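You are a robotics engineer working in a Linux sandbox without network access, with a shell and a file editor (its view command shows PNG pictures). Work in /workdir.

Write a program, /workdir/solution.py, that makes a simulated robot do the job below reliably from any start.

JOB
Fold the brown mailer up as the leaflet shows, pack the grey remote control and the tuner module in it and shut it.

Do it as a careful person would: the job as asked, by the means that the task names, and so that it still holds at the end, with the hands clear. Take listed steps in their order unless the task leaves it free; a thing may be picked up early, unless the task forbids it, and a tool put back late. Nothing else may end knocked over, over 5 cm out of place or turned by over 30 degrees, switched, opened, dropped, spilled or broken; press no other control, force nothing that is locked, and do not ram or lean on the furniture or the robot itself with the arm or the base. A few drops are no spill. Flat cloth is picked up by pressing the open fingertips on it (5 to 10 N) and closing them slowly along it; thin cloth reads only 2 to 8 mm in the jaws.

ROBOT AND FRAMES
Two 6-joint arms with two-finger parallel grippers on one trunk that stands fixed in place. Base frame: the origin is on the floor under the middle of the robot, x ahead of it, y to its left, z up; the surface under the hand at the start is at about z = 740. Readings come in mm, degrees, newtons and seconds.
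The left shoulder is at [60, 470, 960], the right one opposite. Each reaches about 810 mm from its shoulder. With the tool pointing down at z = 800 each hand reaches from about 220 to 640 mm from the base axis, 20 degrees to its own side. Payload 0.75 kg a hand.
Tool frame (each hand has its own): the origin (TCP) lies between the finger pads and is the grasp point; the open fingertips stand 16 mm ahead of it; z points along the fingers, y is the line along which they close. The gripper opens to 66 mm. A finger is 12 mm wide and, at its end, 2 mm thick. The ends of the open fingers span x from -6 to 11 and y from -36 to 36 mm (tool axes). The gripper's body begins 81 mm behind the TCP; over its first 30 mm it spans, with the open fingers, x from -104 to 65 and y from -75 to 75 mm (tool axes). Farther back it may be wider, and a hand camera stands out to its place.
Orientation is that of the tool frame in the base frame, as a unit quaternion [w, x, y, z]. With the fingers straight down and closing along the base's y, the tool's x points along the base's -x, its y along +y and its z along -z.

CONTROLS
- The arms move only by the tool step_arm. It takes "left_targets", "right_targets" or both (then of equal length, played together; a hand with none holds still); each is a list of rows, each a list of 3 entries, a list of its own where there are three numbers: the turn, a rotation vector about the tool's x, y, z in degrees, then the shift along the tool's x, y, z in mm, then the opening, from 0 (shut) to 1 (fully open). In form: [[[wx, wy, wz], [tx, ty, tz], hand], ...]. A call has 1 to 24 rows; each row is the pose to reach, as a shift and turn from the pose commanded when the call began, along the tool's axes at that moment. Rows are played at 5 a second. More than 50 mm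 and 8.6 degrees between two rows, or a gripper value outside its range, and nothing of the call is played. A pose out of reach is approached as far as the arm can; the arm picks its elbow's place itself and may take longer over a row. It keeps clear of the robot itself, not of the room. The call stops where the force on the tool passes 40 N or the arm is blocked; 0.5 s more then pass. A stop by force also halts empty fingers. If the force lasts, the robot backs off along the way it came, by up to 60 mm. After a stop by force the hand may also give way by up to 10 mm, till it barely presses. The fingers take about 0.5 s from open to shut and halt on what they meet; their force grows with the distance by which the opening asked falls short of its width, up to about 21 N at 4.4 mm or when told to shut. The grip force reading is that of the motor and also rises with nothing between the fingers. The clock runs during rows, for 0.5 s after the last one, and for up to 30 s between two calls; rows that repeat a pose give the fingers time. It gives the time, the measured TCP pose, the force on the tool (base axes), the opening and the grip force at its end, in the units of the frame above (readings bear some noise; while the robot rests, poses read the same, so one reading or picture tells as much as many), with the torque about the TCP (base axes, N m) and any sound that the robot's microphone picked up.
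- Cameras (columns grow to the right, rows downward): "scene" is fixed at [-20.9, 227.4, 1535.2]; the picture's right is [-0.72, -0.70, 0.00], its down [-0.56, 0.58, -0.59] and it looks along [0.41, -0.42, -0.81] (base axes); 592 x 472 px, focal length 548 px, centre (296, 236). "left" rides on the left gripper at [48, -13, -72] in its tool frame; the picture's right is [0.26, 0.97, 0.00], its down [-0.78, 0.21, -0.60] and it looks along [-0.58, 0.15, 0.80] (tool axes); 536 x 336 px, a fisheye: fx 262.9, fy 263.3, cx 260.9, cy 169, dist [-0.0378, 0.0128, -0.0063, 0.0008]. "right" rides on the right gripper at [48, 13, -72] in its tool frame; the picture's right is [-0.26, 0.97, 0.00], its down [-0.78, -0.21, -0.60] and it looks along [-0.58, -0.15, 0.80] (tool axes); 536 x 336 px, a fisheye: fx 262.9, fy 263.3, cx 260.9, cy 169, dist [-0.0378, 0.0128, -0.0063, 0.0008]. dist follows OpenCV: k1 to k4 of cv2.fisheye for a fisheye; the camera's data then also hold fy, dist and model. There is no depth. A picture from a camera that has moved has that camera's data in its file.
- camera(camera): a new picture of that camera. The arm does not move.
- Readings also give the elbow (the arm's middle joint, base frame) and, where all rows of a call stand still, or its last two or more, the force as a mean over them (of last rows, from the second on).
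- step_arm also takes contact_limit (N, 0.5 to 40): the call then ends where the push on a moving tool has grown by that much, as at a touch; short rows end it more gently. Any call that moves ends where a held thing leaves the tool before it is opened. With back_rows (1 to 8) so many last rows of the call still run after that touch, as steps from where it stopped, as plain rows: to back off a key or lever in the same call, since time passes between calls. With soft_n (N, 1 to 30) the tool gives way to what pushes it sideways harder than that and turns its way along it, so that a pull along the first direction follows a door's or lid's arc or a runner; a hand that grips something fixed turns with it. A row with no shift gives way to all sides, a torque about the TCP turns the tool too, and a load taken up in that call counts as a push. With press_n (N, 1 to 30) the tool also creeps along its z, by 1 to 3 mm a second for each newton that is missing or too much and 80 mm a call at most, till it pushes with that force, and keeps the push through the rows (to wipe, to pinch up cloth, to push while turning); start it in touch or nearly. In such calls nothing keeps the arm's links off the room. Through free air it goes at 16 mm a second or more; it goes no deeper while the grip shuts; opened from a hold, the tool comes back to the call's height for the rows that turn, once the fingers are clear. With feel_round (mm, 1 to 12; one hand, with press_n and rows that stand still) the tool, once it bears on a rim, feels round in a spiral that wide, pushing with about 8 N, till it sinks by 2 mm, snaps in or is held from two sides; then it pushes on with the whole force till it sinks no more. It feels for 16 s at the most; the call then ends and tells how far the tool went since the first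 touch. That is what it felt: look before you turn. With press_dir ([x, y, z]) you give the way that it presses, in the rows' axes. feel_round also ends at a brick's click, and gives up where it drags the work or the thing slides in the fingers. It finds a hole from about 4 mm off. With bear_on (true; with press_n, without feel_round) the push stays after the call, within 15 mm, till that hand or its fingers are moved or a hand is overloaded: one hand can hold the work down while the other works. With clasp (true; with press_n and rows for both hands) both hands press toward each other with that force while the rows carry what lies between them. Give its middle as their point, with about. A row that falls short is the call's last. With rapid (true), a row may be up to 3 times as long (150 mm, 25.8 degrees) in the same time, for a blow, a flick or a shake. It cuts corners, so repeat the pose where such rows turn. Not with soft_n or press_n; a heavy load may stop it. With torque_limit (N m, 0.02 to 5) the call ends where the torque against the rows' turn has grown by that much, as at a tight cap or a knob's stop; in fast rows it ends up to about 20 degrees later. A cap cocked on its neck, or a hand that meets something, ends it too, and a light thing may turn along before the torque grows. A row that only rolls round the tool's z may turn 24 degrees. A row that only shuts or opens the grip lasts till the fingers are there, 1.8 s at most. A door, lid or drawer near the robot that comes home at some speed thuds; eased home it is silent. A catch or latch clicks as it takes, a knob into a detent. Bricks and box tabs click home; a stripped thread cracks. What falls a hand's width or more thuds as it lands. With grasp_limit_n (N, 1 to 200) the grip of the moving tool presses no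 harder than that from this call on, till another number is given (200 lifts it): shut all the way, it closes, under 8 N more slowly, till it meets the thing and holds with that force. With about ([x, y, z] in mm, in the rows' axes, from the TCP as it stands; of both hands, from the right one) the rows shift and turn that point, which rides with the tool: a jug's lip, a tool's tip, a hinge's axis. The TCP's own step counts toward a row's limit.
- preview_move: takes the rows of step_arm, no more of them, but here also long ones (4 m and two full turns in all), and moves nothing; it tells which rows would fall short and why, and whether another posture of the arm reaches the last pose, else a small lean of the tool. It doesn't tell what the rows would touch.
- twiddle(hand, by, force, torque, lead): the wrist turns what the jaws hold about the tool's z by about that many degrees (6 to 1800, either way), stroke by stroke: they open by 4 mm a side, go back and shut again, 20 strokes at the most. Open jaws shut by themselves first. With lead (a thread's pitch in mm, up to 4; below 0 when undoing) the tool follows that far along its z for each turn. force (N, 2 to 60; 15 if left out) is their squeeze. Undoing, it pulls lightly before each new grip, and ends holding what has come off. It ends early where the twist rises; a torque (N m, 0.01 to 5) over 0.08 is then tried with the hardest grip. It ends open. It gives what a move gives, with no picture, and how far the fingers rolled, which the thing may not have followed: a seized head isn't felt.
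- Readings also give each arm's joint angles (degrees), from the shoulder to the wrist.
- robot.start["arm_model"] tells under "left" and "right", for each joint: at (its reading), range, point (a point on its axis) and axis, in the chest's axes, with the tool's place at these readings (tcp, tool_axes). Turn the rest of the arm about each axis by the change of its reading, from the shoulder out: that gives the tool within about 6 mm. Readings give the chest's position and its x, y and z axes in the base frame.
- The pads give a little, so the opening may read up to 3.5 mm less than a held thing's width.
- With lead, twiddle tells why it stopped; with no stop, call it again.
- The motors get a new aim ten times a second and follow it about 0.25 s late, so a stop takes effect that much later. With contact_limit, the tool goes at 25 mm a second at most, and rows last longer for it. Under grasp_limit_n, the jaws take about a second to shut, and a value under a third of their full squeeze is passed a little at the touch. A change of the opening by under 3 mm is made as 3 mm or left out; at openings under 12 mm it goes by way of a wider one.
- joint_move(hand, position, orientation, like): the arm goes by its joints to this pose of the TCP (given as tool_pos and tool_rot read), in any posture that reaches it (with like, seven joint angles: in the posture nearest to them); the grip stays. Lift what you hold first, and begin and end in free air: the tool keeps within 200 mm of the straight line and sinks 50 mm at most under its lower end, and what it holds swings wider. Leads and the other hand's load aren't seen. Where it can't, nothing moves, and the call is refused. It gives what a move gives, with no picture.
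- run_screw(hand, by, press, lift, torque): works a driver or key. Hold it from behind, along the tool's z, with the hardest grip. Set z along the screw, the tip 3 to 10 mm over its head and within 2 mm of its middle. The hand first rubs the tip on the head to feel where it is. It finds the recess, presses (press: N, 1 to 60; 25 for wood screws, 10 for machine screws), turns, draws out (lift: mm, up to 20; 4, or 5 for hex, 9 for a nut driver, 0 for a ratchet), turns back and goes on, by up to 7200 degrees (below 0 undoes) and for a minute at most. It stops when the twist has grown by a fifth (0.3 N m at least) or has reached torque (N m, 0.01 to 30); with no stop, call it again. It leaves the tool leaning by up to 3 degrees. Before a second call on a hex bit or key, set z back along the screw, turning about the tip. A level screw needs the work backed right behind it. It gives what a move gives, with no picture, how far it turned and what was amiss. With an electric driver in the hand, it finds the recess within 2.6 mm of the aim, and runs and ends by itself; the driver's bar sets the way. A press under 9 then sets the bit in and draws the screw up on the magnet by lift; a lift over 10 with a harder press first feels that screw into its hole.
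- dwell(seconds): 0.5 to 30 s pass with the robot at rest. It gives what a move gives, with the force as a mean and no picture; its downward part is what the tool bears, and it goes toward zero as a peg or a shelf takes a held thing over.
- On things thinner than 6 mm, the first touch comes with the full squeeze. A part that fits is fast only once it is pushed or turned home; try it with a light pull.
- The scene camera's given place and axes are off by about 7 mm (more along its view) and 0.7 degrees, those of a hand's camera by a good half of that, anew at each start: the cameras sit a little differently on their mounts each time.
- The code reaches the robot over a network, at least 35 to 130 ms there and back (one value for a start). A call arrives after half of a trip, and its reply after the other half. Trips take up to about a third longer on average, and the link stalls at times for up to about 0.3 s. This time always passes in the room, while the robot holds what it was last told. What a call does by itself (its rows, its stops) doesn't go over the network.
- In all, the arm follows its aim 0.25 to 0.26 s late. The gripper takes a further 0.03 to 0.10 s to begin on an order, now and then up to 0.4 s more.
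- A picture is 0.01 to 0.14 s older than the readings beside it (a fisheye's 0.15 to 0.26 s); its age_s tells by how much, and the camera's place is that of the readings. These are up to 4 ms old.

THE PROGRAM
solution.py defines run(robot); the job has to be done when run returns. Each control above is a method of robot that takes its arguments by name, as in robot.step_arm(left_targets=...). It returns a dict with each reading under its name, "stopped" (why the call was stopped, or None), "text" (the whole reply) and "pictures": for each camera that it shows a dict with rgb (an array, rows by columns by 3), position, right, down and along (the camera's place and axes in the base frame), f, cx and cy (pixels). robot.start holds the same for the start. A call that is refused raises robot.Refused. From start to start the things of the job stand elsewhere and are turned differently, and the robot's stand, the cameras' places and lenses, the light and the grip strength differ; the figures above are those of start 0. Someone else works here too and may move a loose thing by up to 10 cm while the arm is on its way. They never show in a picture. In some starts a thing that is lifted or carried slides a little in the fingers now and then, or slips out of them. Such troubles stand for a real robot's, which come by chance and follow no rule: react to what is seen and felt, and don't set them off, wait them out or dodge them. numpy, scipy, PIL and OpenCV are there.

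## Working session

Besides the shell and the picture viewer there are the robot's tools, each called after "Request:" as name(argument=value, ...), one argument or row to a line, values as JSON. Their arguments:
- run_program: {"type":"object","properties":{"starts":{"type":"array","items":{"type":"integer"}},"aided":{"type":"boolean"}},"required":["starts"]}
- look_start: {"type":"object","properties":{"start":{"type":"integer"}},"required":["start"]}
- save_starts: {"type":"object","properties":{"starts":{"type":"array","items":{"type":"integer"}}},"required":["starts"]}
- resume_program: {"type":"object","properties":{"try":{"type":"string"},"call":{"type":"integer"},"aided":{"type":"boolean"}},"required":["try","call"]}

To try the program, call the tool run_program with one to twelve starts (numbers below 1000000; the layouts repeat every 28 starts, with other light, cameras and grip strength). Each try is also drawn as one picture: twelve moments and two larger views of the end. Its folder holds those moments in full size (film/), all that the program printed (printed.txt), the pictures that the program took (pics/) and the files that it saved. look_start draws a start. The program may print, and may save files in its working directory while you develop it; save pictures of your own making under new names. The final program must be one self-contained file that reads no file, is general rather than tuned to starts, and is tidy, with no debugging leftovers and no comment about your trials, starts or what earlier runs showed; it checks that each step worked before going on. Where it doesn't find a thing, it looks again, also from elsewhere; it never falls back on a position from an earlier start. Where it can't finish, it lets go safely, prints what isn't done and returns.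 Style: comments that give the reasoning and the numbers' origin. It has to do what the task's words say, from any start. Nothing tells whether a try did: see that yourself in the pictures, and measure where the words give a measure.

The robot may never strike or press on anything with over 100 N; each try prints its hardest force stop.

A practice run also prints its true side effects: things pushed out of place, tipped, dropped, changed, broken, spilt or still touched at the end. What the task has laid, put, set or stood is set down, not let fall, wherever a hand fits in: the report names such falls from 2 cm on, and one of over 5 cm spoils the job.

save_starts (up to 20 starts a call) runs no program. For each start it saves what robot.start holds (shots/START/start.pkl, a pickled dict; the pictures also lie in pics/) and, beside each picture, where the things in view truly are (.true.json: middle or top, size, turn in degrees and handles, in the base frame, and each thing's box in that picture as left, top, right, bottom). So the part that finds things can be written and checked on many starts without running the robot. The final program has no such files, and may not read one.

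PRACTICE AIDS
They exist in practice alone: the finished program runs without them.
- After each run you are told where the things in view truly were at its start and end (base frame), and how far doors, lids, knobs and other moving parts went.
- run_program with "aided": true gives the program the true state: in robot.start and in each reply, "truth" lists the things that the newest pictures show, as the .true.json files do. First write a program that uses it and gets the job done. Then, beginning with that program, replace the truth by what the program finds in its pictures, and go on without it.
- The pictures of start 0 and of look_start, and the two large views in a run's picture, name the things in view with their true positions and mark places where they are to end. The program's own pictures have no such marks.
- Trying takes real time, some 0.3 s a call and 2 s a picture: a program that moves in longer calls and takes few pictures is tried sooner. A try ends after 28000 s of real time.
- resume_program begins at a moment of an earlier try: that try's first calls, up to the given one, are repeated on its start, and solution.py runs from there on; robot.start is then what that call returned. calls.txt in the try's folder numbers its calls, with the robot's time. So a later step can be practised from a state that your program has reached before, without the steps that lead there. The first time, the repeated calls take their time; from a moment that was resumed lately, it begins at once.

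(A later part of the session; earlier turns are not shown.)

View /workdir/runs/112_start102/film.png

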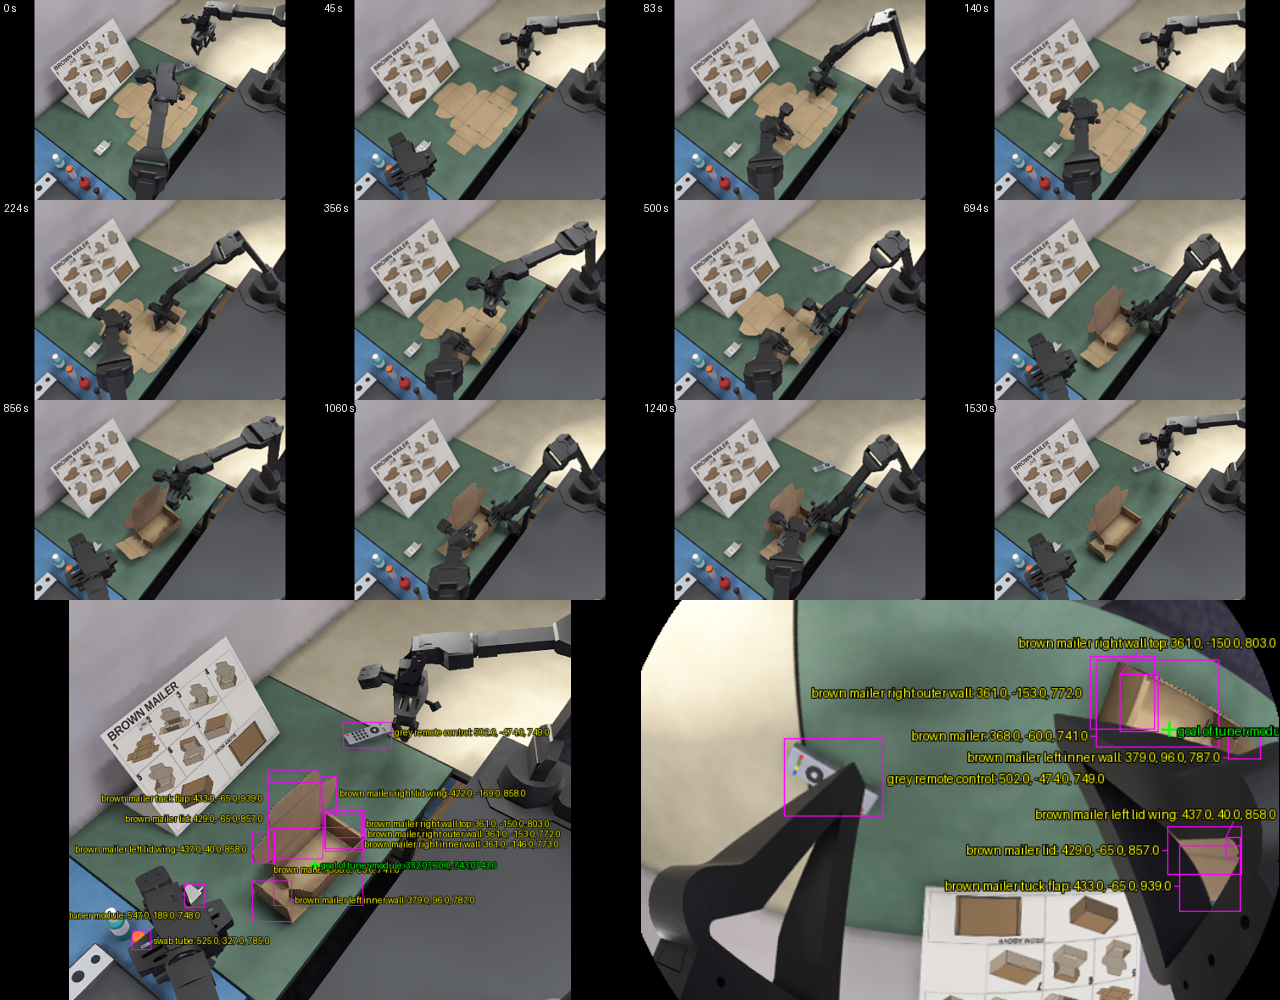

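```bash
cd /workdir && cat runs/112_start102/printed.txt; ls runs/112_start102 runs/112_start102/pics | head -30; sed -n 1168,1585p solution.py
```

```text
Gave up: the tabs of the left wall did not click home. Not done: lock the left side; pack the tuner module; pack the remote control; fold the tuck and the right wing; fold the left wing; shut the lid.
runs/112_start102:
calls.txt
film
film.png
pics
printed.txt
solution.py

runs/112_start102/pics:
000_left.json
000_left.png
000_right.json
000_right.png
000_scene.json
000_scene.png
006_scene.json
006_scene.png
008_left.json
008_left.png
011_left.json
011_left.png
013_left.json
013_left.png
016_left.json
016_left.png
020_right.json
020_right.png
022_right.json
022_right.png
025_right.json

# -------------------------------------------------------------------------------- folding the tray
# A crease of this card springs back fully from 12 degrees, and from more to about 0.58 of the
# excess. So a flap that is to stay upright is first folded nearly double.

HOLD = 12       # N on the floor panel: far more than it takes to bend a crease (2 to 3 N)
GENTLE = 4      # N against a flap's edge: enough to lift an ear by friction
RAISED = 14     # degrees from which a fingertip fits under a flap's edge


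def sole(R, finger):
    """How far the lowest corner of a fingertip lies under the middle of its inner edge."""
    return -min((R @ (x, finger * y, 0))[2] for x in (-5.5, 5.5) for y in (0, 2))


def hold_floor(bench, arm, x=0, pitch=60):
    """Pin the floor panel with shut fingertips; the other hand looks whether they are on it."""
    R, before = aim(-90, pitch, 180), bench.B
    bench.travel(arm, bench.at(arm, (x, 42, 85), R))
    bench.go(arm, bench.at(arm, (x, 42, 10), R), mm=15)
    bench.trace(arm, [bench.at(arm, (x, 42, 4), R, force=(0, 0, -HOLD * k)) for k in (.2, .4, .7, 1)])
    bench.survey(bench.other(arm))
    if not bench.is_near(before, 20, 8):
        raise Trouble('the mailer has been moved')


def let_go(bench, arm):
    bench.press(arm, .6 * HOLD, .3 * HOLD, 0)
    bench.rise(arm, 80)


def slide_tray(bench, arm, x, y):
    """Slide the mailer by the wall that the hand holds, and set it square."""
    goal = on_table(x, y, 0)
    bench.go(arm, Row(goal @ inv(bench.B) @ arm.row.pose, 0.0, -Z_AXIS), mm=5, deg=1.5, wait=1)
    bench.B = goal


def beside(bench, arm, x, y, z, pitch, grip=1.0, force=(0, 0, 0)):
    """The row for the outer finger's tip at a side flap; its jaws close across the flap's edge."""
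    R = aim(-90, pitch, -90)
    return bench.at(arm, (x, y, z + sole(R, 1)), R, grip, 1, force)


def pry_up(bench, arm, x, edge, length, squeeze, top, depth):
    """Lift a side flap off the table by its edge, to the angle top.

    No finger fits under flat card. So the outer pad stands on the table, aiming depth under it; the
    jaws press it against the edge with a set force, and it rises, taking the edge along by friction.
    The inner finger stays in the air, and the other hand takes up the push.
    """
    holder, hinge = bench.other(arm), edge - length

    def row(y, z, angle=0.0, push=0.0, grip=1.0):
        c, s = cos_sin(angle)
        return beside(bench, arm, x, y, z, 81, force=.75 * push * vec(0, -c, -s))._replace(grip=grip)

    def lifted(angle, push):
        c, s = cos_sin(angle)
        return row(hinge + length * c, length * s, angle, push, 0.0)

    def brace(rows, pushes, limit):
        """The card's friction on the mat bears a gentle push; the other hand takes up any more."""
        paths = {arm: rows}
        if squeeze > GENTLE:
            paths[holder] = [holder.row._replace(force=-HOLD * Z_AXIS - row(edge, 0, 0, push - GENTLE).force)
                             for push in pushes]
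        bench.play(paths, grasp_limit_n=limit)

    bench.travel(arm, row(edge + 7, 80))
    bench.go(arm, row(edge + 7, 5), mm=15)
    bench.go(arm, row(edge + 7, -depth), row(edge + 2, -depth), mm=2)
    # While the card is flat, a hard push could buckle a crease upward; once the edge is up, it holds them down.
    bench.trace(arm, [row(edge, -depth, 0, k * GENTLE, 0.0) for k in (.3, .6, 1)], grasp_limit_n=GENTLE)
    bench.trace(arm, [lifted(angle, GENTLE) for angle in range(1, 8)])
    pushes = np.linspace(GENTLE, squeeze, 4)[1:]
    brace([lifted(7, push) for push in pushes], pushes, squeeze)
    bench.trace(arm, [lifted(angle, squeeze) for angle in range(8, top + 1)])
    y, z = vec(hinge, 0) + length * vec(*cos_sin(top))
    brace([row(y, z + 1, top, squeeze / 2), row(y + 5, z + 3)], ((squeeze + GENTLE) / 2, GENTLE), 200)
    bench.go(arm, row(edge + 7, z + 3), mm=15)


def crease_ear(bench, arm, name, depth):
    """Fold an ear in to 160 degrees, from where it springs back upright."""
    end, flat = 1 if 'back' in name else -1, bench.angles[name] < 30

    def row(y, z, angle=0):
        # The hand stands upright at the front, where the deck is near; at the back it leans to reach.
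        return beside(bench, arm, 82 * end, y, z, np.interp(angle, (80, 140), (65 if end > 0 else 80, 80)), .8)

    def under(angle):
        (c, s), r = cos_sin(angle), np.interp(angle, (10, 45), (48, 42))
        return row(EAR_Y + r * c + HALF * s, r * s - HALF * c, angle)

    bench.expect(name, 86)
    if flat:
        pry_up(bench, arm, 82 * end, 143, 53, GENTLE, 53, depth)
    else:
        bench.travel(arm, beside(bench, arm, 82 * end, 150, 80, 80))
    bench.go(arm, row(149, 6), row(138, 7), *map(under, range(20, 161, 10)), mm=10, wait=2)
    bench.go(arm, row(80, 45, 160), row(100, 70, 160), row(100, 110, 160))


def bend_inner(bench, arm, depth):
    """Bend an inner side wall up, so that a finger fits under it; its crease is twice an ear's length."""
    bench.expect(f'{arm.name} inner', 20, 45)
    pry_up(bench, arm, -3, 221, 60, 9, 46, depth)
    bench.rise(arm, 80)


def prepare_side(bench, arm):
    """Crease both ears of a side, and bend its inner wall."""
    holder, inner = bench.other(arm), f'{arm.name} inner'
    ears = f'{arm.name} back ear', f'{arm.name} front ear'
    if not bench.is_near(bench.home, 20, 6):
        bring_blank(bench)
    hold_floor(bench, holder)
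    for depth in (1.5, 3, 2, 4):
        for ear in ears:
            if bench.angles[ear] < 75:
                crease_ear(bench, arm, ear, depth)
        if bench.angles[inner] < RAISED:
            bend_inner(bench, arm, depth)
        bench.survey(arm)
        if bench.angles[inner] >= RAISED and all(bench.angles[ear] >= 75 for ear in ears):
            bench.park(arm)
            let_go(bench, holder)
            return bench.park(holder)
    raise Trouble(f'the flaps on the {arm.name} could not be lifted')


def prepare_left(bench):
    prepare_side(bench, bench.left)


def prepare_right(bench):
    prepare_side(bench, bench.right)


def tilt_wall(bench, name):
    """Bend the back or the front wall up by its right ear, so that a finger fits under it."""
    left, right = bench.arms
    end, R, pinch = (1, aim(0, 96), (36, 36)) if name == 'back' else (-1, aim(0, 76), (30, 38))
    point = vec((WALL_X + pinch[0]) * end, EAR_Y + 1, HALF + pinch[1]) + 10 * R[:, 2]

    def row(angle, grip=0.0, over=0):
        T = turn_about((WALL_X * end, 0, HALF), -end * Y_AXIS, angle) @ pose(point, R)
        return bench.at(right, T[:3, 3] + (0, 0, over), T[:3, :3], grip)

    hold_floor(bench, left)
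    for _ in range(3):
        now = bench.angles[name]
        bench.expect(name, 18, 42)
        bench.travel(right, row(now, .4, 60))
        bench.go(right, row(now, .4), mm=15, wait=1)
        bench.grip(right, 0.0, grasp_limit_n=200)
        # Beyond 54 degrees the hand's camera would meet the other ear.
        bench.trace(right, map(row, [*np.arange(now, 54, 3), 54, 54, 49, 44, 39, 34]))
        bench.grip(right, .3)
        bench.rise(right, 70)
        bench.survey(right)
        if bench.angles[name] > 8:
            bench.park(right)
            let_go(bench, left)
            return bench.park(left)
    raise Trouble(f'the {name} wall could not be lifted')


def tilt_back(bench):
    if not bench.is_near(bench.home, 20, 6):
        bring_blank(bench)
    tilt_wall(bench, 'back')


def tilt_front(bench):
    # With the lid off the table there is room under the leaning leaflet.
    if not bench.is_near(on_table(WORK_X, WORK_Y, 0), 9, 4):
        slide_blank(bench, on_table(WORK_X, WORK_Y, 0))
    tilt_wall(bench, 'front')


def raise_front(bench, arm):
    """Push the front wall upright with one finger, and end holding it between both."""
    def row(x, z, grip=1.0, upright=0.0, force=0.0):
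        R = rot(X_AXIS, -15 * upright) @ aim(0, 84 + 6 * upright, -90)
        return bench.at(arm, (x, 44, z + sole(aim(0, 84, -90), 1)), R, grip, 1, (force, 0, 0))

    def under(angle, r, grip=1.0):
        c, s = cos_sin(angle)
        return row(-WALL_X - r * c - HALF * s, max(r * s - HALF * c, 0), grip, np.interp(angle, (30, 90), (0, 1)),
                   grip * np.interp(angle, (0, 30, 90), (1, 1.6, 2.5)))

    bench.expect('front', 87)
    bench.travel(arm, row(-125, 80))
    bench.go(arm, row(-125, 4), mm=15, wait=1)
    bench.go(arm, row(-112, 4), mm=4)
    bench.trace(arm, [under(a, np.interp(a, (0, 50), (56, 46))) for a in (*range(6, 31, 3), *range(35, 91, 5))])
    bench.trace(arm, [under(90, r, grip) for r, grip in ((43, .8), (40, .6), (38, .4), (36, .2), (36, 0), (36, 0))])


def astride(bench, arm, x, z, pitch, grip, y=EAR_Y + 1):
    """The row for fingers that reach in over the front wall, one on each side of a side wall."""
    R = aim(0, pitch, 180)
    return bench.at(arm, (x, y, z + sole(R, 0)), R, grip)


def prop_front(bench, arm):
    """Stand the open fingers astride the front ear: they pin the floor and keep the front wall up."""
    bench.travel(arm, astride(bench, arm, 0, 100, 56, .4))
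    bench.go(arm, astride(bench, arm, 10, 35, 48, .4), astride(bench, arm, 23, 9, 44, .4), mm=12, wait=1)
    bench.go(arm, astride(bench, arm, 26, CARD, 44, .4), mm=3, wait=1)
    # The wall springs back with 2 N. Were it to lean out by 5 degrees, its ear would block the side wall's top.
    bench.trace(arm, [arm.row._replace(force=bench.B[:3, :3] @ (2 * k, 0, -12 * k)) for k in (.25, .5, .75, 1)])


def raise_back(bench, arm):
    """Raise the back wall by the lid's far end, where it takes least force, till its ear is in the other hand."""
    holder, start = bench.other(arm), bench.angles['back']

    def row(angle, inward, away=(0, 0, 0)):
        # The lower finger goes under the tuck from the side, and the hand rolls as the lid rises.
        share = np.interp(angle, (16, 90), (0, 1))
        point = vec(WALL_X + 200, 78.5, 0) + inward * vec(.33, -.82, -.47)
        R = aim(-68 - 4 * share, 28, -62 + 52 * share)
        return bench.at(arm, apply(turn_about((WALL_X, 0, HALF), -Y_AXIS, angle), point) + away, R, 1.0, 1)

    bench.expect('back', 87)
    bench.travel(arm, row(start - 3, -25, (0, 0, 60)))
    bench.go(arm, row(start - 3, 16, (0, 35, 0)), row(start - 3, 16), mm=12)
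    # The lid's own crease gives by some degrees, so the push goes on to 96.
    bench.trace(arm, [row(a, np.interp(a, (start, start + 20), (16, 32))) for a in np.linspace(start, 96, 31)])
    bench.trace(holder, [holder.row._replace(grip=0.0)] * 3, grasp_limit_n=200)
    bench.go(arm, row(86, 32), row(86, -25), mm=10)


def check_upright(bench, arm, name):
    bench.expect(name, 87)
    bench.survey(arm, (ASIDE, ABOVE))
    if bench.angles[name] < 78:
        raise Trouble(f'the {name} wall does not stand')


def at_side(bench, arm, y, z, pitch, width=0.0, force=(0, 0), finger=-1, x=-22, lean=12):
    """The row for the inner (or outer) finger's tip at a side wall; the hand leans forward to miss the lid."""
    R = aim(-90, pitch, -90) @ rot(Y_AXIS, -lean)
    return bench.at(arm, (x, y, z), R, width / OPEN, finger, (0, *force))


def on_outer(angle, r, off=0.0):
    """y and z of a point r up the outer wall when it stands at an angle, and off its middle plane outward."""
    c, s = cos_sin(angle)
    return SIDE_Y + r * c + off * s, HALF + r * s - off * c


def crease_top(bench, arm):
    """Bend the crease between the outer wall and its narrow top, and the outer wall's own.

    A crease is weaker once it has been bent, so a mere push would only bend the inner wall further.
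    Pinched together with the top, it cannot.
    """
    place = dict(x=-34, lean=9)     # with more lean the wrist would come straight on the way

    def under(y, z, width):
        return at_side(bench, arm, y, z, 50, width, finger=1, **place)

    def pinching(outer, pitch, deep=-1.5, width=0.0):
        y, z = on_outer(outer, TOP_Y - SIDE_Y) - deep * vec(*cos_sin(pitch))
        return at_side(bench, arm, y, z, pitch, width, finger=0, **place)

    # The outer finger slides under the bent inner wall as far as the top, and lifts the side by it.
    bench.travel(arm, under(240, 45, 44))
    bench.go(arm, under(228, 7, 44), mm=12, wait=1)
    bench.go(arm, under(190, 7, 44), under(154, 6, 44), mm=4)
    bench.trace(arm, [under(*on_outer(angle, 59, HALF), 30) for angle in range(8, 36, 3)]
                + [under(*on_outer(35, 59, HALF), width) for width in (24, 18, 12, 6)])
    bench.trace(arm, [pinching(35, 50, 2)] * 3, grasp_limit_n=200)
    if arm.width < CARD / 3:
        raise Trouble('the side wall is not between the fingers')
    bench.trace(arm, [pinching(*p) for p in np.linspace((35, 50, 2), (6, 105, -1.5), 16)] + [pinching(6, 105)] * 2)
    bench.angles.update({f'{arm.name} top': 47.0, f'{arm.name} outer': 40.0})
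    bench.trace(arm, [pinching(*p) for p in np.linspace((6, 105), (86, 105), 21)]
                + [pinching(*p) for p in np.linspace((86, 105), (50, 100), 8)])
    bench.go(arm, pinching(50, 100, -1.5, 30), wait=2)
    bench.go(arm, pinching(50, 100, -90, 30), mm=15)


def between(bench, arm, station):
    """The row for a station: y and z of the inner fingertip, of the outer one, and of the force."""
    y, z, outer_y, outer_z, *force = station
    across = outer_y - y, z - outer_z
    return at_side(bench, arm, y, z, np.degrees(np.arctan2(*across)), norm(across), force)


def steer_tips(bench, arm, *stations):
    bench.trace(arm, [between(bench, arm, station) for a, b in zip(stations, stations[1:])
                      for station in np.linspace(a, b, 5)[1:]])


def roll_side(bench, arm):
    """Stand the outer wall up, swing the inner one down over the ears, and close the jaws on both.

    The inner finger bears on the inner wall 15 mm from its crease. If an earlier try has left that
    wall bent further, it passes over it and the outer finger does the pushing. Neither has to slide
    on the card, where the pads would stick.
    """
    first = (156, 44, 182, 14, 0, 0)
    bench.travel(arm, Row(pose(70 * Z_AXIS) @ between(bench, arm, first).pose, 40 / OPEN))
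    bench.go(arm, between(bench, arm, first), mm=15)
    # The stations follow the card's folding section: first the outer wall rises, then the inner one
    # comes down, and last the jaws close.
    steer_tips(bench, arm, first, (141, 60, 167, 29, 0, 0), (124, 70.5, 150, 39.5, -1, 0),
               (104, 76, 129.5, 44.5, -1, 0), (89.5, 77, 112.5, 54, -1.5, 0), (75, 74.5, 96, 57.5, -1.5, -1),
               (73, 65, 97, 55, -1, -3), (73, 54, 98, 50, -1, -3), (68, 40, 98, 40, 0, 0), (65, 29, 96, 33, 0, 0),
               (73, 28.5, 95, 32, 0, 0), (80, 30.5, 95, 32, 0, 0), (87, 33, 95, 32, 0, 0))


def seat_tabs(bench, arm):
    """Slide the shut jaws down both walls, which draws the tabs into their slots."""
    def row(z, pitch=90, force=0.0):
        return at_side(bench, arm, 90.5, z, pitch, force=(0, -force))

    bench.trace(arm, [row(32, pitch) for pitch in (83, 83, 86, 90, 90)])
    bench.trace(arm, [row(z, force=min(12, 3 * (32 - z))) for z in (31, *range(30, 17, -2), 18)], grasp_limit_n=14)
    bench.trace(arm, [Row(arm.tool() @ pose((0, 0, -3)), .4)] * 3, grasp_limit_n=200)
    bench.rise(arm, 60)


def press_top(bench, arm):
    """Press on the inner edge of the wall's top, which takes the tabs their last two millimetres."""
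    bench.travel(arm, at_side(bench, arm, 88, 120, 90))
    bench.go(arm, at_side(bench, arm, 88, 80, 90), at_side(bench, arm, 88, 69, 90), mm=6, wait=1)
    bench.trace(arm, [at_side(bench, arm, 88, 65, 90, force=(0, -force)) for force in (3, 6, 9, 12, 15, 17, 17)])
    bench.rise(arm, 60)


def lock_side(bench, arm):
    """Roll a side wall over its ears till both tabs click; a new try goes on from how the wall is found."""
    outer, top, inner = (f'{arm.name} {part}' for part in ('outer', 'top', 'inner'))
    bench.clicks = 0
    for _ in range(4):
        try:
            if bench.angles[outer] < 22:
                if bench.angles[inner] < RAISED - 4:
                    bend_inner(bench, arm, 2.5)
                crease_top(bench, arm)
            roll_side(bench, arm)
            seat_tabs(bench, arm)
        except Trouble:
            bench.back_out(arm)
        bench.expect(inner, bench.angles[inner], 72)
        bench.expect(outer, 90 if bench.clicks else 50, 90)
        bench.survey(arm, (ASIDE, ABOVE))
        if bench.angles[outer] > 78:        # only its tabs can keep it up
            press_top(bench, arm)
            if bench.clicks >= 2:
                bench.settle((outer, top, inner, f'{arm.name} front ear', f'{arm.name} back ear'), 90)
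                return bench.park(arm)
    raise Trouble(f'the tabs of the {arm.name} wall did not click home')


def fold_right(bench):
    """Raise the front and back walls; the left hand keeps them up till the right side locks them."""
    left, right = bench.arms
    if 'right outer' in bench.settled:
        return
    hold_floor(bench, left, 22, 66)
    raise_front(bench, right)
    let_go(bench, left)
    if not bench.is_near(on_table(WORK_X, WORK_Y, 0), 18, 6):
        bench.park(left)
        slide_tray(bench, right, WORK_X, WORK_Y)
    check_upright(bench, left, 'front')
    prop_front(bench, left)
    bench.grip(right, .3)
    bench.rise(right, 70)
    check_upright(bench, right, 'front')
    raise_back(bench, right)
    check_upright(bench, right, 'back')
    lock_side(bench, right)
    bench.go(left, Row(left.row.pose, .4), wait=2)
    bench.rise(left, 90)
    bench.go(left, astride(bench, left, -10, 130, 60, .4))
    bench.park(left)


def fold_left(bench):
    """The right hand holds the tray by its finished wall while the left one rolls the other."""
    left, right = bench.arms

    def row(x, z, pitch=50):
        return astride(bench, right, x, z, pitch, .45, 89)

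    if 'left outer' in bench.settled:
        return
    bench.survey(right)
    bench.travel(right, row(-6, 100, 58))
    bench.go(right, row(6, 40, 53), row(18, 9), mm=12, wait=1)
    # The left hand's body will reach 363 mm out, and the neighbour's things begin 35 mm beyond the mat.
    aside = np.clip(bench.left_edge - 335, -70, WORK_Y)
    if not bench.is_near(on_table(WORK_X, aside, 0), 12, 3):
        bench.grip(right, 0.0, grasp_limit_n=200)
        slide_tray(bench, right, WORK_X, aside)
        bench.go(right, row(18, 9), wait=2)
    bench.go(right, row(18, CARD), mm=3, wait=1)
    bench.press(right, 3, 6, 10, 13)
    bench.grip(right, 0.0, grasp_limit_n=200)
    bench.survey(left, (ASIDE, ABOVE))
    lock_side(bench, left)
    bench.settle(('front', 'back'), 90)
    bench.press(right, 8, 4, 1)
    slide_tray(bench, right, WORK_X, WORK_Y)
    bench.go(right, Row(right.row.pose, .45), wait=2)
    bench.go(right, row(6, 40, 53), row(-6, 110, 58), mm=15)
    bench.park(right)


# ------------------------------------------------------------------------------------- packing
```

```bash
cd /workdir && sed -n 330,560p runs/112_start102/calls.txt | cut -c1-200; ls runs/112_start102/pics | grep png | awk -F_ '$1>330' | tr '\n' ' '
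```

```text
330 696.4 s step_arm
331 697.8 s step_arm
332 699.2 s step_arm
333 701.8 s step_arm
334 701.9 s camera
335 705.6 s step_arm
336 707.2 s step_arm
337 711.9 s step_arm
338 715.3 s step_arm
339 716.5 s step_arm
340 721.3 s step_arm
341 726.7 s step_arm
342 728.3 s step_arm
343 729.7 s step_arm
344 731.5 s step_arm
345 735.7 s step_arm
346 737.5 s step_arm
347 743.0 s step_arm
348 746.2 s step_arm
349 747.5 s joint_move
350 748.7 s step_arm
351 750.8 s step_arm
352 752.8 s step_arm
353 755.8 s step_arm
354 756.6 s joint_move
355 756.7 s camera
356 760.0 s step_arm
357 761.6 s step_arm
358 766.2 s step_arm
359 769.6 s step_arm
360 770.8 s step_arm
361 772.0 s step_arm
362 774.0 s step_arm
363 776.0 s step_arm
364 779.4 s step_arm
365 779.5 s camera
366 783.2 s step_arm
367 784.8 s step_arm
368 790.8 s step_arm
369 796.7 s step_arm
370 797.9 s step_arm
371 799.5 s step_arm
372 801.3 s step_arm
373 802.1 s joint_move
374 803.3 s step_arm
375 805.4 s step_arm
376 807.4 s step_arm
377 810.5 s step_arm
378 811.2 s joint_move
379 811.5 s camera
380 815.2 s step_arm
381 816.7 s step_arm
382 822.2 s step_arm
383 828.1 s step_arm
384 829.7 s step_arm
385 832.1 s step_arm
386 833.2 s step_arm
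387 834.2 s step_arm
388 837.2 s step_arm
389 837.3 s camera
390 838.8 s step_arm
391 840.0 s step_arm
392 842.4 s step_arm
393 843.5 s step_arm
394 845.5 s step_arm
395 847.5 s step_arm
396 853.0 s step_arm
397 853.9 s step_arm
398 856.3 s step_arm
399 856.4 s camera
400 858.8 s step_arm
401 861.2 s step_arm
402 861.3 s camera
403 867.0 s step_arm
404 868.4 s step_arm
405 871.0 s step_arm
406 872.4 s step_arm
407 874.4 s step_arm
408 875.6 s step_arm
409 877.0 s step_arm
410 878.3 s step_arm
411 879.9 s step_arm
412 882.5 s step_arm
413 882.6 s camera
414 885.7 s step_arm
415 887.5 s step_arm
416 889.5 s step_arm
417 891.2 s step_arm
418 893.2 s step_arm
419 894.4 s step_arm
420 899.8 s step_arm
421 903.4 s step_arm
422 904.9 s step_arm
423 905.9 s step_arm
424 907.1 s step_arm
425 909.3 s step_arm
426 910.9 s step_arm
427 913.9 s step_arm
428 914.7 s joint_move
429 915.9 s step_arm
430 918.0 s step_arm
431 920.0 s step_arm
432 923.4 s step_arm
433 924.2 s joint_move
434 924.3 s camera
435 927.3 s step_arm
436 929.0 s step_arm
437 931.0 s step_arm
438 932.3 s step_arm
439 934.3 s step_arm
440 935.5 s step_arm
441 941.0 s step_arm
442 944.5 s step_arm
443 945.5 s step_arm
444 946.5 s step_arm
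445 947.7 s step_arm
446 950.0 s step_arm
447 951.5 s step_arm
448 956.1 s step_arm
449 959.6 s step_arm
450 960.8 s step_arm
451 965.0 s step_arm
452 970.4 s step_arm
453 972.0 s step_arm
454 973.4 s step_arm
455 975.2 s step_arm
456 979.2 s step_arm
457 981.0 s step_arm
458 986.6 s step_arm
459 992.8 s step_arm
460 993.8 s step_arm
461 995.3 s step_arm
462 997.7 s step_arm
463 998.9 s step_arm
464 999.9 s step_arm
465 1002.9 s step_arm
466 1003.0 s camera
467 1006.1 s step_arm
468 1008.0 s step_arm
469 1009.9 s step_arm
470 1011.6 s step_arm
471 1013.8 s step_arm
472 1015.0 s step_arm
473 1020.5 s step_arm
474 1024.2 s step_arm
475 1025.3 s step_arm
476 1026.2 s step_arm
477 1027.4 s step_arm
478 1029.6 s step_arm
479 1031.2 s step_arm
480 1035.9 s step_arm
481 1039.3 s step_arm
482 1040.5 s step_arm
483 1041.7 s step_arm
484 1043.7 s step_arm
485 1045.7 s step_arm
486 1048.9 s step_arm
487 1049.0 s camera
488 1053.0 s step_arm
489 1054.5 s step_arm
490 1060.2 s step_arm
491 1066.3 s step_arm
492 1067.8 s step_arm
493 1069.4 s step_arm
494 1071.8 s step_arm
495 1073.0 s step_arm
496 1074.2 s step_arm
497 1077.2 s step_arm
498 1077.2 s camera
499 1078.7 s step_arm
500 1079.9 s step_arm
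501 1082.1 s step_arm
502 1083.3 s step_arm
503 1085.3 s step_arm
504 1087.3 s step_arm
505 1092.8 s step_arm
506 1094.1 s step_arm
507 1096.5 s step_arm
508 1096.5 s camera
509 1099.0 s step_arm
510 1101.3 s step_arm
511 1101.4 s camera
512 1107.1 s step_arm
513 1108.5 s step_arm
514 1111.1 s step_arm
515 1112.5 s step_arm
516 1114.0 s step_arm
517 1115.2 s step_arm
518 1116.6 s step_arm
519 1118.0 s step_arm
520 1119.4 s step_arm
521 1122.0 s step_arm
522 1122.1 s camera
523 1125.0 s step_arm
524 1126.8 s step_arm
525 1128.7 s step_arm
526 1130.6 s step_arm
527 1132.6 s step_arm
528 1134.3 s step_arm
529 1135.1 s joint_move
530 1136.0 s joint_move
531 1136.8 s step_arm
532 1142.2 s step_arm
533 1145.8 s step_arm
534 1146.8 s step_arm
535 1147.8 s step_arm
536 1149.0 s step_arm
537 1151.2 s step_arm
538 1152.8 s step_arm
539 1155.7 s step_arm
540 1156.5 s joint_move
541 1157.9 s step_arm
542 1159.9 s step_arm
543 1162.1 s step_arm
544 1165.5 s step_arm
545 1166.3 s joint_move
546 1166.4 s camera
547 1169.3 s step_arm
548 1171.1 s step_arm
549 1173.1 s step_arm
550 1174.6 s step_arm
551 1176.6 s step_arm
552 1178.3 s step_arm
553 1183.8 s step_arm
554 1187.4 s step_arm
555 1188.4 s step_arm
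556 1189.4 s step_arm
557 1190.6 s step_arm
558 1192.8 s step_arm
559 1194.4 s step_arm
560 1199.0 s step_arm
336_right.png 358_right.png 371_right.png 383_left.png 405_left.png 416_left.png 430_left.png 441_left.png 452_right.png 455_right.png 466_left.png 488_left.png 522_left.png 543_left.png 555_left.png 565_right.png 568_right.png 580_left.png 604_left.png 638_left.png 674_left.png 695_left.png 706_right.png 709_right.png 717_left.png 727_left.png 741_left.png 751_left.png 761_left.png 
```

```bash
cd /workdir && sed -n 481,940p solution.py
```

```text
# ---------------------------------------------------------------------------------------- arms

# The links after each of the six moving joints, from the robot's arm model, and the joints' ranges
# (the wrist is kept on one side of straight, so that it never has to flip).
LINKS = vec((0, 0, 0), (59.4, 0, 299.9), (0, 0, 300), (0, 0, 0), (0, 0, 0), (0, 0, 199.8))
JOINT_MIN, JOINT_MAX = vec(-175, -104, 2, -175, 6, -175), vec(175, 70, 178, 175, 126, 175)
# Identified for these arms: degrees by which friction makes a joint trail its command, degrees by
# which it hangs under it for each N m of the arm's weight, and N m per degree with which it pulls.
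JOINT_LAG = vec(.2, .6, .42, .2, .23, .2)
JOINT_SAG = vec(0, .13, .145, .6, .35, 0)
JOINT_STIFFNESS = vec(.75, 4.7, 4, .19, .7, .19)
# Likely sizes of the errors in the readings: joint zeros, the shoulder's place and tilt, the
# camera's place and tilt on the hand, and each joint's sag in degrees per N m.
ERROR_SIZES = vec(.7, .7, .7, 3, 3, 3, 8, 8, 8, .6, .6, .6, 3, 3, 6, .4, .4, .4, .01, .1, .15, .6, .4, .01)
OPEN = 66.0
TIP = vec(2, 0, 16.5)           # where the shut fingertips meet, in the tool's axes
# Corners of a finger from its tip to its foot; y is counted outward from its pad.
FINGER = vec(*[(x, y, z) for xs, ys, z in (((-3, 8), (0, 2), 16.5), ((-17, 19), (4, 20), -20),
                                           ((-25, 26), (6, 25), -42), ((-25, 26), (12, 42), -68))
               for x in xs for y in ys])

# What a hand is to do: its true pose, its opening (0 to 1) and the force that it is to exert.
Row = namedtuple('Row', 'pose grip force', defaults=(np.zeros(3),))
# A row as the motors get it: the joint angles, their lead over friction, and the pose to command.
Order = namedtuple('Order', 'row joints lead command')


def joint_margin(q):
    return -180.0 if q is None else float(min((q - JOINT_MIN).min(), (JOINT_MAX - q).min()))


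class Arm:
    """One arm: its kinematics, the errors of its readings, and its last order."""

    def __init__(self, name, sign, reply):
        self.name, self.sign = name, sign
        self.mirror = np.diag((1.0, sign, 1.0))
        self.shoulder = vec(60, 470 * sign, 960)
        self.axes = [-sign * Z_AXIS, Y_AXIS, Y_AXIS, -sign * Z_AXIS, Y_AXIS, -sign * Z_AXIS]
        camera_axes = vec((.256 * sign, -.775, -.577), (.967, .206 * sign, .153 * sign), (0, -.597, .802))
        self.mount = pose((48, -12.8 * sign, -71.7), Rotation.from_matrix(camera_axes).as_matrix())
        self.errors = np.zeros(len(ERROR_SIZES))
        self.load = None        # the name of the good in the hand
        self.read(reply)
        self.stand(self.width / OPEN)

    def read(self, reply):
        self.joints = np.delete(reply[f'{self.name}_joint angles'], 2)      # the third is fixed
        turn = Rotation.from_quat(np.roll(reply[f'{self.name}_tool_rot'], -1))
        self.reading = pose(reply[f'{self.name}_tool_pos'], turn.as_matrix())
        self.width = reply[f'{self.name}_grip_width']

    def stand(self, grip):
        """At the start and after a stop, the robot's command is only roughly known: it is near the reading."""
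        self.order = Order(Row(self.tool(), min(grip, 1.0)), self.joints, np.zeros(6), self.reading)
        self.command_known = False

    @property
    def row(self):
        return self.order.row

    def chain(self, q):
        """The tool's pose at these joint angles, and a point on and the way of each joint's axis."""
        p, R, points, axes = self.shoulder, np.eye(3), [], []
        for angle, axis, link in zip(q, self.axes, LINKS):
            points.append(p)
            axes.append(R @ axis)
            R = R @ rot(axis, angle)
            p = p + R @ link
        return pose(p, R), np.array(points), np.array(axes)

    def solve(self, T):
        """Joint angles for a pose as it would read, or None if it is too far away."""
        wrist = T[:3, 3] - T[:3, :3] @ LINKS[5] - self.shoulder
        upper, fore, offset = norm(LINKS[1]), norm(LINKS[2]), np.arctan2(LINKS[1][0], LINKS[1][2])
        c = (wrist @ wrist - upper ** 2 - fore ** 2) / (2 * upper * fore)
        if abs(c) > 1:
            return None
        bend = np.arccos(c)
        lift = np.arctan2(norm(wrist[:2]), wrist[2]) - np.arctan2(fore * np.sin(bend), upper + fore * c)
        swing = np.arctan2(wrist[1], wrist[0])
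        M = (rot(Z_AXIS, np.degrees(swing)) @ rot(Y_AXIS, np.degrees(lift + bend))).T @ T[:3, :3]
        return np.degrees([-self.sign * swing, lift - offset, bend + offset,
                           -self.sign * np.arctan2(M[1, 2], M[0, 2]), np.arccos(M[2, 2].clip(-1, 1)),
                           -self.sign * np.arctan2(M[2, 1], -M[2, 0])])

    def weights(self, q):
        """N m that the upper arm, forearm and hand (0.8, 0.75 and 0.9 kg) put on each joint."""
        T, points, axes = self.chain(q)
        masses = ((1, .8, (points[1] + points[2]) / 2), (2, .75, .55 * points[2] + .45 * points[3]),
                  (4, .9, points[3] + 90 * T[:3, 2]))
        return sum(kg * 9.81e-3 * np.cross(middle - points, axes)[:, 2] * (np.arange(6) <= last)
                   for last, kg, middle in masses)

    def true_pose(self, q, errors, weights):
        """Where the tool is when the joints read q."""
        shoulder = pose(self.shoulder) @ from_six(errors[6:12]) @ pose(-self.shoulder)
        return shoulder @ self.chain(q + errors[:6] + weights * errors[18:])[0]

    def pose_at(self, q):
        return self.true_pose(q, self.errors, self.weights(q))

    def tool(self):
        """Where the tool is now. The pose reading is finer than the joint readings."""
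        q = self.solve(self.reading)
        return self.pose_at(self.joints if q is None else q)

    def joints_for(self, T):
        """Joint readings at which the tool truly has pose T, or None."""
        guess = T
        for _ in range(3):
            q = self.solve(guess)
            if q is None:
                return None
            guess = guess @ inv(self.pose_at(q)) @ T
        return self.solve(guess)

    def margin(self, T):
        """Degrees left to the nearest joint limit at pose T; negative if it is out of reach."""
        return joint_margin(self.joints_for(T))

    def next_order(self, last, row):
        """The order that brings the tool from the last one to a row.

        The joints are springs, so the command has to lie beyond the wanted pose: by their friction
        in the way they last moved, and by as much as they give under the wanted force and the weight.
        """
        q = self.joints_for(row.pose)
        if joint_margin(q) < 1 or abs(q - last.joints).max() > 100:
            raise Trouble(f'the {self.name} hand cannot reach {row.pose[:3, 3].round()}')
        lead = np.clip(last.lead + 4 * (q - last.joints), -JOINT_LAG, JOINT_LAG)
        T, points, axes = self.chain(q)
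        give = np.cross(axes, apply(T, TIP) - points) @ row.force / 1000 / JOINT_STIFFNESS
        return Order(row, q, lead, self.chain(q + lead + give - JOINT_SAG * self.weights(q))[0])

    def line(self, rows, mm=30, deg=6):
        """Rows in straight lines through the given ones, at most mm and deg apart."""
        path, start = [], self.row.pose
        for row in rows:
            distance, angle = gap(start, row.pose)
            n = int(max(distance / mm, angle / deg)) + 1
            path += [row._replace(pose=blend(start, row.pose, k / n)) for k in range(1, n + 1)]
            start = row.pose
        return path

    def swing(self, row):
        """Rows to a far pose with all joints turning evenly, which keeps them within their ranges."""
        start, end = self.order.joints, self.joints_for(row.pose)
        if joint_margin(end) < 1:
            raise Trouble(f'the {self.name} hand cannot reach {row.pose[:3, 3].round()}')
        shares = np.linspace(0, 1, int(abs(end - start).max() / 3) + 2)
        poses = [self.pose_at(start + s * (end - start)) for s in shares]
        steps = np.cumsum([0] + [max(gap(a, b) / vec(30, 6)) + 1e-6 for a, b in zip(poses, poses[1:])])
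        shares = np.interp(np.linspace(0, steps[-1], int(steps[-1]) + 2)[1:], steps, shares)
        return [row._replace(pose=self.pose_at(start + s * (end - start))) for s in shares]


class Rig:
    """Moves both arms and takes pictures."""

    def __init__(self, robot):
        self.robot = robot
        self.arms = self.left, self.right = Arm('left', 1, robot.start), Arm('right', -1, robot.start)
        self.movers, self.clicks = [], 0

    def other(self, arm):
        return self.right if arm is self.left else self.left

    @staticmethod
    def orders_for(paths):
        """Orders for paths played together, with rows put in between where a step is too long."""
        orders = {arm: [arm.order] for arm in paths}
        for i in range(max(map(len, paths.values()))):
            moves = {arm: (orders[arm][-1], arm.next_order(orders[arm][-1], path[min(i, len(path) - 1)]))
                     for arm, path in paths.items()}
            # The robot takes up to 50 mm and 8.6 degrees a row.
            n = 1 + int(max(max(*gap(a.command, b.command) / vec(42, 7.8), abs(b.joints - a.joints).max() / 14)
                            for a, b in moves.values()))
            for arm, (a, b) in moves.items():
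                for share in np.arange(1, n) / n:
                    row = Row(blend(a.row.pose, b.row.pose, share), b.row.grip,
                              a.row.force + share * (b.row.force - a.row.force))
                    orders[arm].append(arm.next_order(orders[arm][-1], row))
                orders[arm].append(arm.next_order(orders[arm][-1], b.row) if n > 1 else b)
        return {arm: path[1:] for arm, path in orders.items()}

    def play(self, paths, **options):
        """Play rows for one hand or both. Nothing moves unless all of them are within reach."""
        orders, stops = self.orders_for(paths), 0
        self.movers = list(paths)
        while all(orders.values()):
            targets = {}
            for arm, path in orders.items():
                steps = [to_six(inv(arm.order.command) @ order.command).tolist() for order in path[:24]]
                targets[f'{arm.name}_targets'] = [[s[3:], s[:3], float(o.row.grip)] for s, o in zip(steps, path)]
            reply = self.robot.step_arm(**targets, **options)
            self.clicks += str(reply.get('heard')).count('click')
            for arm in self.arms:
                arm.read(reply)
            if reply['stopped']:
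                stops += 1
                orders = self.after_stop(reply['stopped'], orders, stops)
                continue
            for arm, path in orders.items():
                arm.order, orders[arm] = path[:24][-1], path[24:]
            if any('out of reach' in key for key in reply):
                for arm in orders:
                    arm.stand(arm.row.grip)
                raise Trouble('the robot would not go all the way')

    def after_stop(self, why, orders, stops):
        """Orders for the rest of a move that was cut short, if it is safe to go on.

        That is so when card has slid out of the jaws, or when the other hand, which only holds the
        mailer down, felt a jolt. Any stop ends that hand's push, so the push is taken up again.
        """
        row, hand = re.search(r'row (\d+)', why), re.search(r'\((left|right) hand', why)
        done = int(row[1]) if row else 1
        holders = [arm for arm in self.arms if arm not in orders]
        harmless = stops < 4 and ('left the tool' in why or hand and hand[1] in [arm.name for arm in holders])
        slipped = 'left the tool' in why and any(arm.load for arm in orders)
        orders = {arm: path[min(done, len(path)) - 1:] for arm, path in orders.items()}
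        wanted = {**{arm: arm.order for arm in holders}, **{arm: path[0] for arm, path in orders.items()}}
        for arm, order in wanted.items():
            arm.stand(order.row.grip)
        for arm in wanted if harmless and not slipped else holders:
            self.pin_command(arm, wanted[arm])
        if slipped or not harmless:
            raise (Slipped if slipped else Trouble)(why)
        return self.orders_for({arm: [order.row for order in path] for arm, path in orders.items()})

    def pin_command(self, arm, order):
        """step_arm only takes steps from a command that it does not tell; joint_move sets it outright."""
        if arm.command_known:
            return
        turn = np.roll(Rotation.from_matrix(order.command[:3, :3]).as_quat(), 1)
        try:
            reply = self.robot.joint_move(hand=arm.name, position=order.command[:3, 3].tolist(),
                                          orientation=turn.tolist(), like=np.insert(arm.joints, 2, 0).tolist())
        except self.robot.Refused:
            return      # the next far move tries again
        for each in self.arms:
            each.read(reply)
            if reply['stopped']:
                each.stand(each.row.grip)
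        if not reply['stopped']:
            arm.order, arm.command_known = order, True

    def trace(self, arm, rows, **options):
        self.play({arm: list(rows)}, **options)

    def go(self, arm, *rows, mm=30, deg=6, wait=0, **options):
        """Straight lines through rows, then wait so many rows for the arm or the fingers."""
        self.trace(arm, arm.line(rows, mm, deg) + [rows[-1]] * wait, **options)

    def travel(self, arm, row, wait=0):
        """A far move through free air."""
        self.trace(arm, arm.swing(row) + [row] * wait)
        self.pin_command(arm, arm.order)

    def grip(self, arm, opening, **options):
        """Move only the fingers; three rows give them their half second."""
        self.trace(arm, [arm.row._replace(grip=opening)] * 3, **options)

    def press(self, arm, *forces):
        """Push down with these forces, one a row."""
        self.trace(arm, [arm.row._replace(force=-force * Z_AXIS) for force in forces])

    def rise(self, arm, height, **options):
        self.go(arm, Row(pose(height * Z_AXIS) @ arm.row.pose, arm.row.grip), **options)

    def back_out(self, arm):
        """Let go and get clear from wherever a move ended: back along the tapered fingers, then up."""
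        grip = min((arm.width + 16) / OPEN, 1.0)
        self.trace(arm, [Row(arm.tool(), grip)] * 3, grasp_limit_n=200)
        for way in (-arm.row.pose[:3, 2], Z_AXIS):
            rows = []
            for distance in range(12, 85, 12):
                T = pose(distance * way) @ arm.row.pose
                if T[2, 3] > TABLE + 250 or arm.margin(T) < 3:
                    break
                rows.append(Row(T, grip))
            if rows:
                self.trace(arm, rows)

    def park(self, *arms):
        """Open hands, pointing down, high up and 330 mm to their own side."""
        self.play({arm: arm.swing(Row(pose((330, 330 * arm.sign, 1000), aim(-20 * arm.sign, 90)), 1.0))
                   for arm in arms})
        for arm in arms:
            self.pin_command(arm, arm.order)

    def look(self, arm=None):
        """A view from a hand's camera, or from the scene camera."""
        name = arm.name if arm else 'scene'
        picture = self.robot.camera(camera=name)['pictures'][name]
        if not arm:
            return View(picture, stated_pose(picture))
        arm.reading = stated_pose(picture) @ inv(arm.mount)
        mount = arm.mount @ from_six(arm.errors[12:18])
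        fingers = [apply(inv(mount), (FINGER + (0, arm.width / 2, 0)) * (1, side, 1)) for side in (1, -1)]
        return View(picture, arm.tool() @ mount, fingers)


# --------------------------------------------------------------------- keeping track of the mailer

# Hand poses for pictures: the fingertips' x, y and z from the mailer, heading, pitch and roll.
# Two show the whole mailer. Calibration takes poses like those of the work, because the errors
# of the readings change with the posture.
ABOVE, ASIDE = (-70, 60, 200, -15, 88, 0), (-40, 150, 190, -60, 80, 0)
FIRST_SIGHTS = ((0, 90, 200, -20, 90, 0), (20, 70, 140, -40, 75, 70), (0, 150, 130, -90, 60, 0),
                (60, 120, 120, -100, 65, -70))
CLOSE_SIGHTS = (ABOVE, (-60, 100, 100, -20, 70, 30), (0, 20, 100, -60, 60, 90), (0, 150, 100, -90, 60, 0),
                (60, 120, 100, -110, 60, -70), (60, 80, 110, -70, 85, -80), (0, 20, 100, -60, 60, -90), ASIDE)

# A picture of the flat blank: the joint readings, the camera's pose from the blank, how well that
# is known, and the number of the place where the blank lay.
Sighting = namedtuple('Sighting', 'arm joints weights camera sureness place')


class Bench(Rig):
    """The robot, and what it knows of the mailer: its pose B and its crease angles."""

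    def __init__(self, robot):
        super().__init__(robot)
        self.B, self.angles = None, dict.fromkeys(list(PANELS)[1:], 0.0)
        self.doubts = {}        # crease: the angles to try for it in the next survey
        self.settled = set()    # creases whose angle is surer than a picture could make it
        self.sightings, self.places = [], []
        self.goods = {}         # name: pose, while it lies on the table
        self.mat = self.area = self.room = self.left_edge = self.home = None        # see map_table

    def at(self, arm, point, R, grip=0.0, finger=0, force=(0, 0, 0)):
        """The row that puts the fingertips at a point; all in the mailer's frame, mirrored for the right hand.

        With finger 1 or -1 it is the tip of the finger on that side of the tool's y.
        """
        R = arm.mirror @ R @ arm.mirror
        tip = TIP + finger * arm.sign * grip * OPEN / 2 * Y_AXIS
        return Row(self.B @ pose(arm.mirror @ point - R @ tip, R), grip, self.B[:3, :3] @ arm.mirror @ force)

    def tip(self, arm):
        """Where the fingertips are, in the terms of at()."""
        return arm.mirror @ apply(inv(self.B) @ arm.tool(), TIP)

    def find_blank(self):
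        """Roughly; the scene camera is asked first, as it is less far off than the hands."""
        for height in (0, 90):
            self.play({arm: arm.swing(Row(pose((330, (330 - height) * arm.sign, 1000 + height),
                                               aim(-20 * arm.sign, 90)), 1.0)) for arm in self.arms})
            for arm in (None, *self.arms):
                score, self.B = find_blank(self.look(arm))
                if score > .55:
                    return
        raise Trouble('the flat mailer was not found')

    def calibrate(self, sights):
        """Learn the errors of both arms' readings from pictures of the flat blank.

        The left hand looks first and last, so if someone moves the blank meanwhile, the pictures
        disagree. Then they are dropped and taken again.
        """
        for _ in range(3):
            before = len(self.sightings), [arm.errors for arm in self.arms]
            self.places.append(self.B)
            if all(self.sight_blank(arm, some) for arm, some in
                   ((self.left, sights), (self.right, sights), (self.left, sights[:1]))):
                return
            del self.sightings[before[0]:], self.places[-1]
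            self.left.errors, self.right.errors = before[1]
            self.find_blank()
        raise Trouble('the arms could not be calibrated on the blank')

    def sight_blank(self, arm, sights):
        """Take pictures from these poses; tells whether most were good and agree with all before."""
        good, misfit = 0, 0.0
        for x, y, z, heading, pitch, roll in sights:
            R = arm.mirror @ aim(heading, pitch, roll) @ arm.mirror
            poses = [pose(self.B[:3, 3] + arm.mirror @ (x, y + nearer, z) - R @ TIP, R) for nearer in (0, 40, 80, 120)]
            self.travel(arm, Row(max(poses, key=lambda T: min(arm.margin(T), 10)), 1.0), wait=1)
            camera, fit = fit_camera(self.look(arm), self.B, sum(s.arm is arm for s in self.sightings) < 3)
            if fit.count > 60 and fit.share > .6:
                # Beside the picture's own error there is play in the joints: 0.4 mm and 0.12 degrees.
                spread = inv(fit.information) + np.diag(np.repeat((.4, .12), 3) ** 2)
                q = arm.solve(arm.reading)
                self.sightings.append(Sighting(arm, q, arm.weights(q), inv(self.B) @ camera,
                                               np.linalg.cholesky(inv(spread)).T, len(self.places) - 1))
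                good, misfit = good + 1, self.fit_errors()
        self.park(arm)
        return good > len(sights) / 2 and misfit < 6

    def fit_errors(self):
        """Fit the errors and the blank's places to all sightings; returns the worst one's misfit."""
        n = len(ERROR_SIZES)

        def unpack(x):
            return ({self.left: x[:n], self.right: x[n:2 * n]},
                    [B @ planar(d) for B, d in zip(self.places, x[2 * n:].reshape(-1, 3))])

        def misfits(x):
            errors, places = unpack(x * sizes)
            parts = [x]
            for s in self.sightings:
                own = errors[s.arm]
                camera = s.arm.true_pose(s.joints, own, s.weights) @ s.arm.mount @ from_six(own[12:18])
                parts.append(s.sureness @ to_six(inv(places[s.place] @ s.camera) @ camera))
            return np.concatenate(parts)

        sizes = np.r_[ERROR_SIZES, ERROR_SIZES, (40, 40, 6) * len(self.places)]
        start = np.r_[self.left.errors, self.right.errors, (0, 0, 0) * len(self.places)] / sizes
        result = least_squares(misfits, start, loss='soft_l1', f_scale=2, max_nfev=8)
        errors, self.places = unpack(result.x * sizes)
        self.B = self.places[-1]
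        for arm in self.arms:
            arm.errors = errors[arm]
            arm.order = arm.order._replace(row=arm.row._replace(pose=arm.pose_at(arm.order.joints)))
        return norm(result.fun[len(sizes):].reshape(-1, 6), axis=1).max() / np.sqrt(6)

    def expect(self, name, angle, most=100):
        """A crease is being worked: it should come to rest at this angle, but may be anywhere up to most."""
        self.angles[name], self.doubts[name] = angle, np.linspace(0, most, 13)
        self.settled.discard(name)

    def settle(self, names, angle):
        for name in names:
            self.angles[name] = angle
            self.doubts.pop(name, None)
            self.settled.add(name)

    def survey(self, arm, sights=(ABOVE, ASIDE)):
        """Measure the mailer's pose and creases anew, from the first of these poses that shows it well."""
        for x, y, z, *angles in sights:
            self.travel(arm, self.at(arm, (x, y, z), aim(*angles), 1.0), wait=1)
            view = self.look(arm)
            if self.measure(view, self.B) or self.measure(view, scan_place(view, self.B, self.angles)):
                return view
        raise Trouble('the mailer does not look as it should')

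    def measure(self, view, B):
        """Fit the mailer to a view, and keep the result if most of the silhouette agrees."""
        # A crease that has not been worked springs back flat; a worked one may rest some degrees off.
        loose = {name: 5 if abs(angle) > 5 else 1 for name, angle in self.angles.items() if name not in self.settled}
        angles = self.angles
        for _ in range(2):
            for name, choices in self.doubts.items():
                angles = {**angles, name: scan_crease(view, B, angles, name, choices)}
                loose[name] = 8
            B, angles, fit = fit_mailer(view, B, angles, loose)
        if fit.count < 60 or fit.share < .5:
            return False
        self.B, self.angles = B, {name: 0.0 if loose.get(name) == 1 else angle for name, angle in angles.items()}
        self.doubts = {}
        return True

    def is_near(self, goal, mm, deg):
        distance, angle = gap(self.B, goal)
        return distance < mm and angle < deg
```

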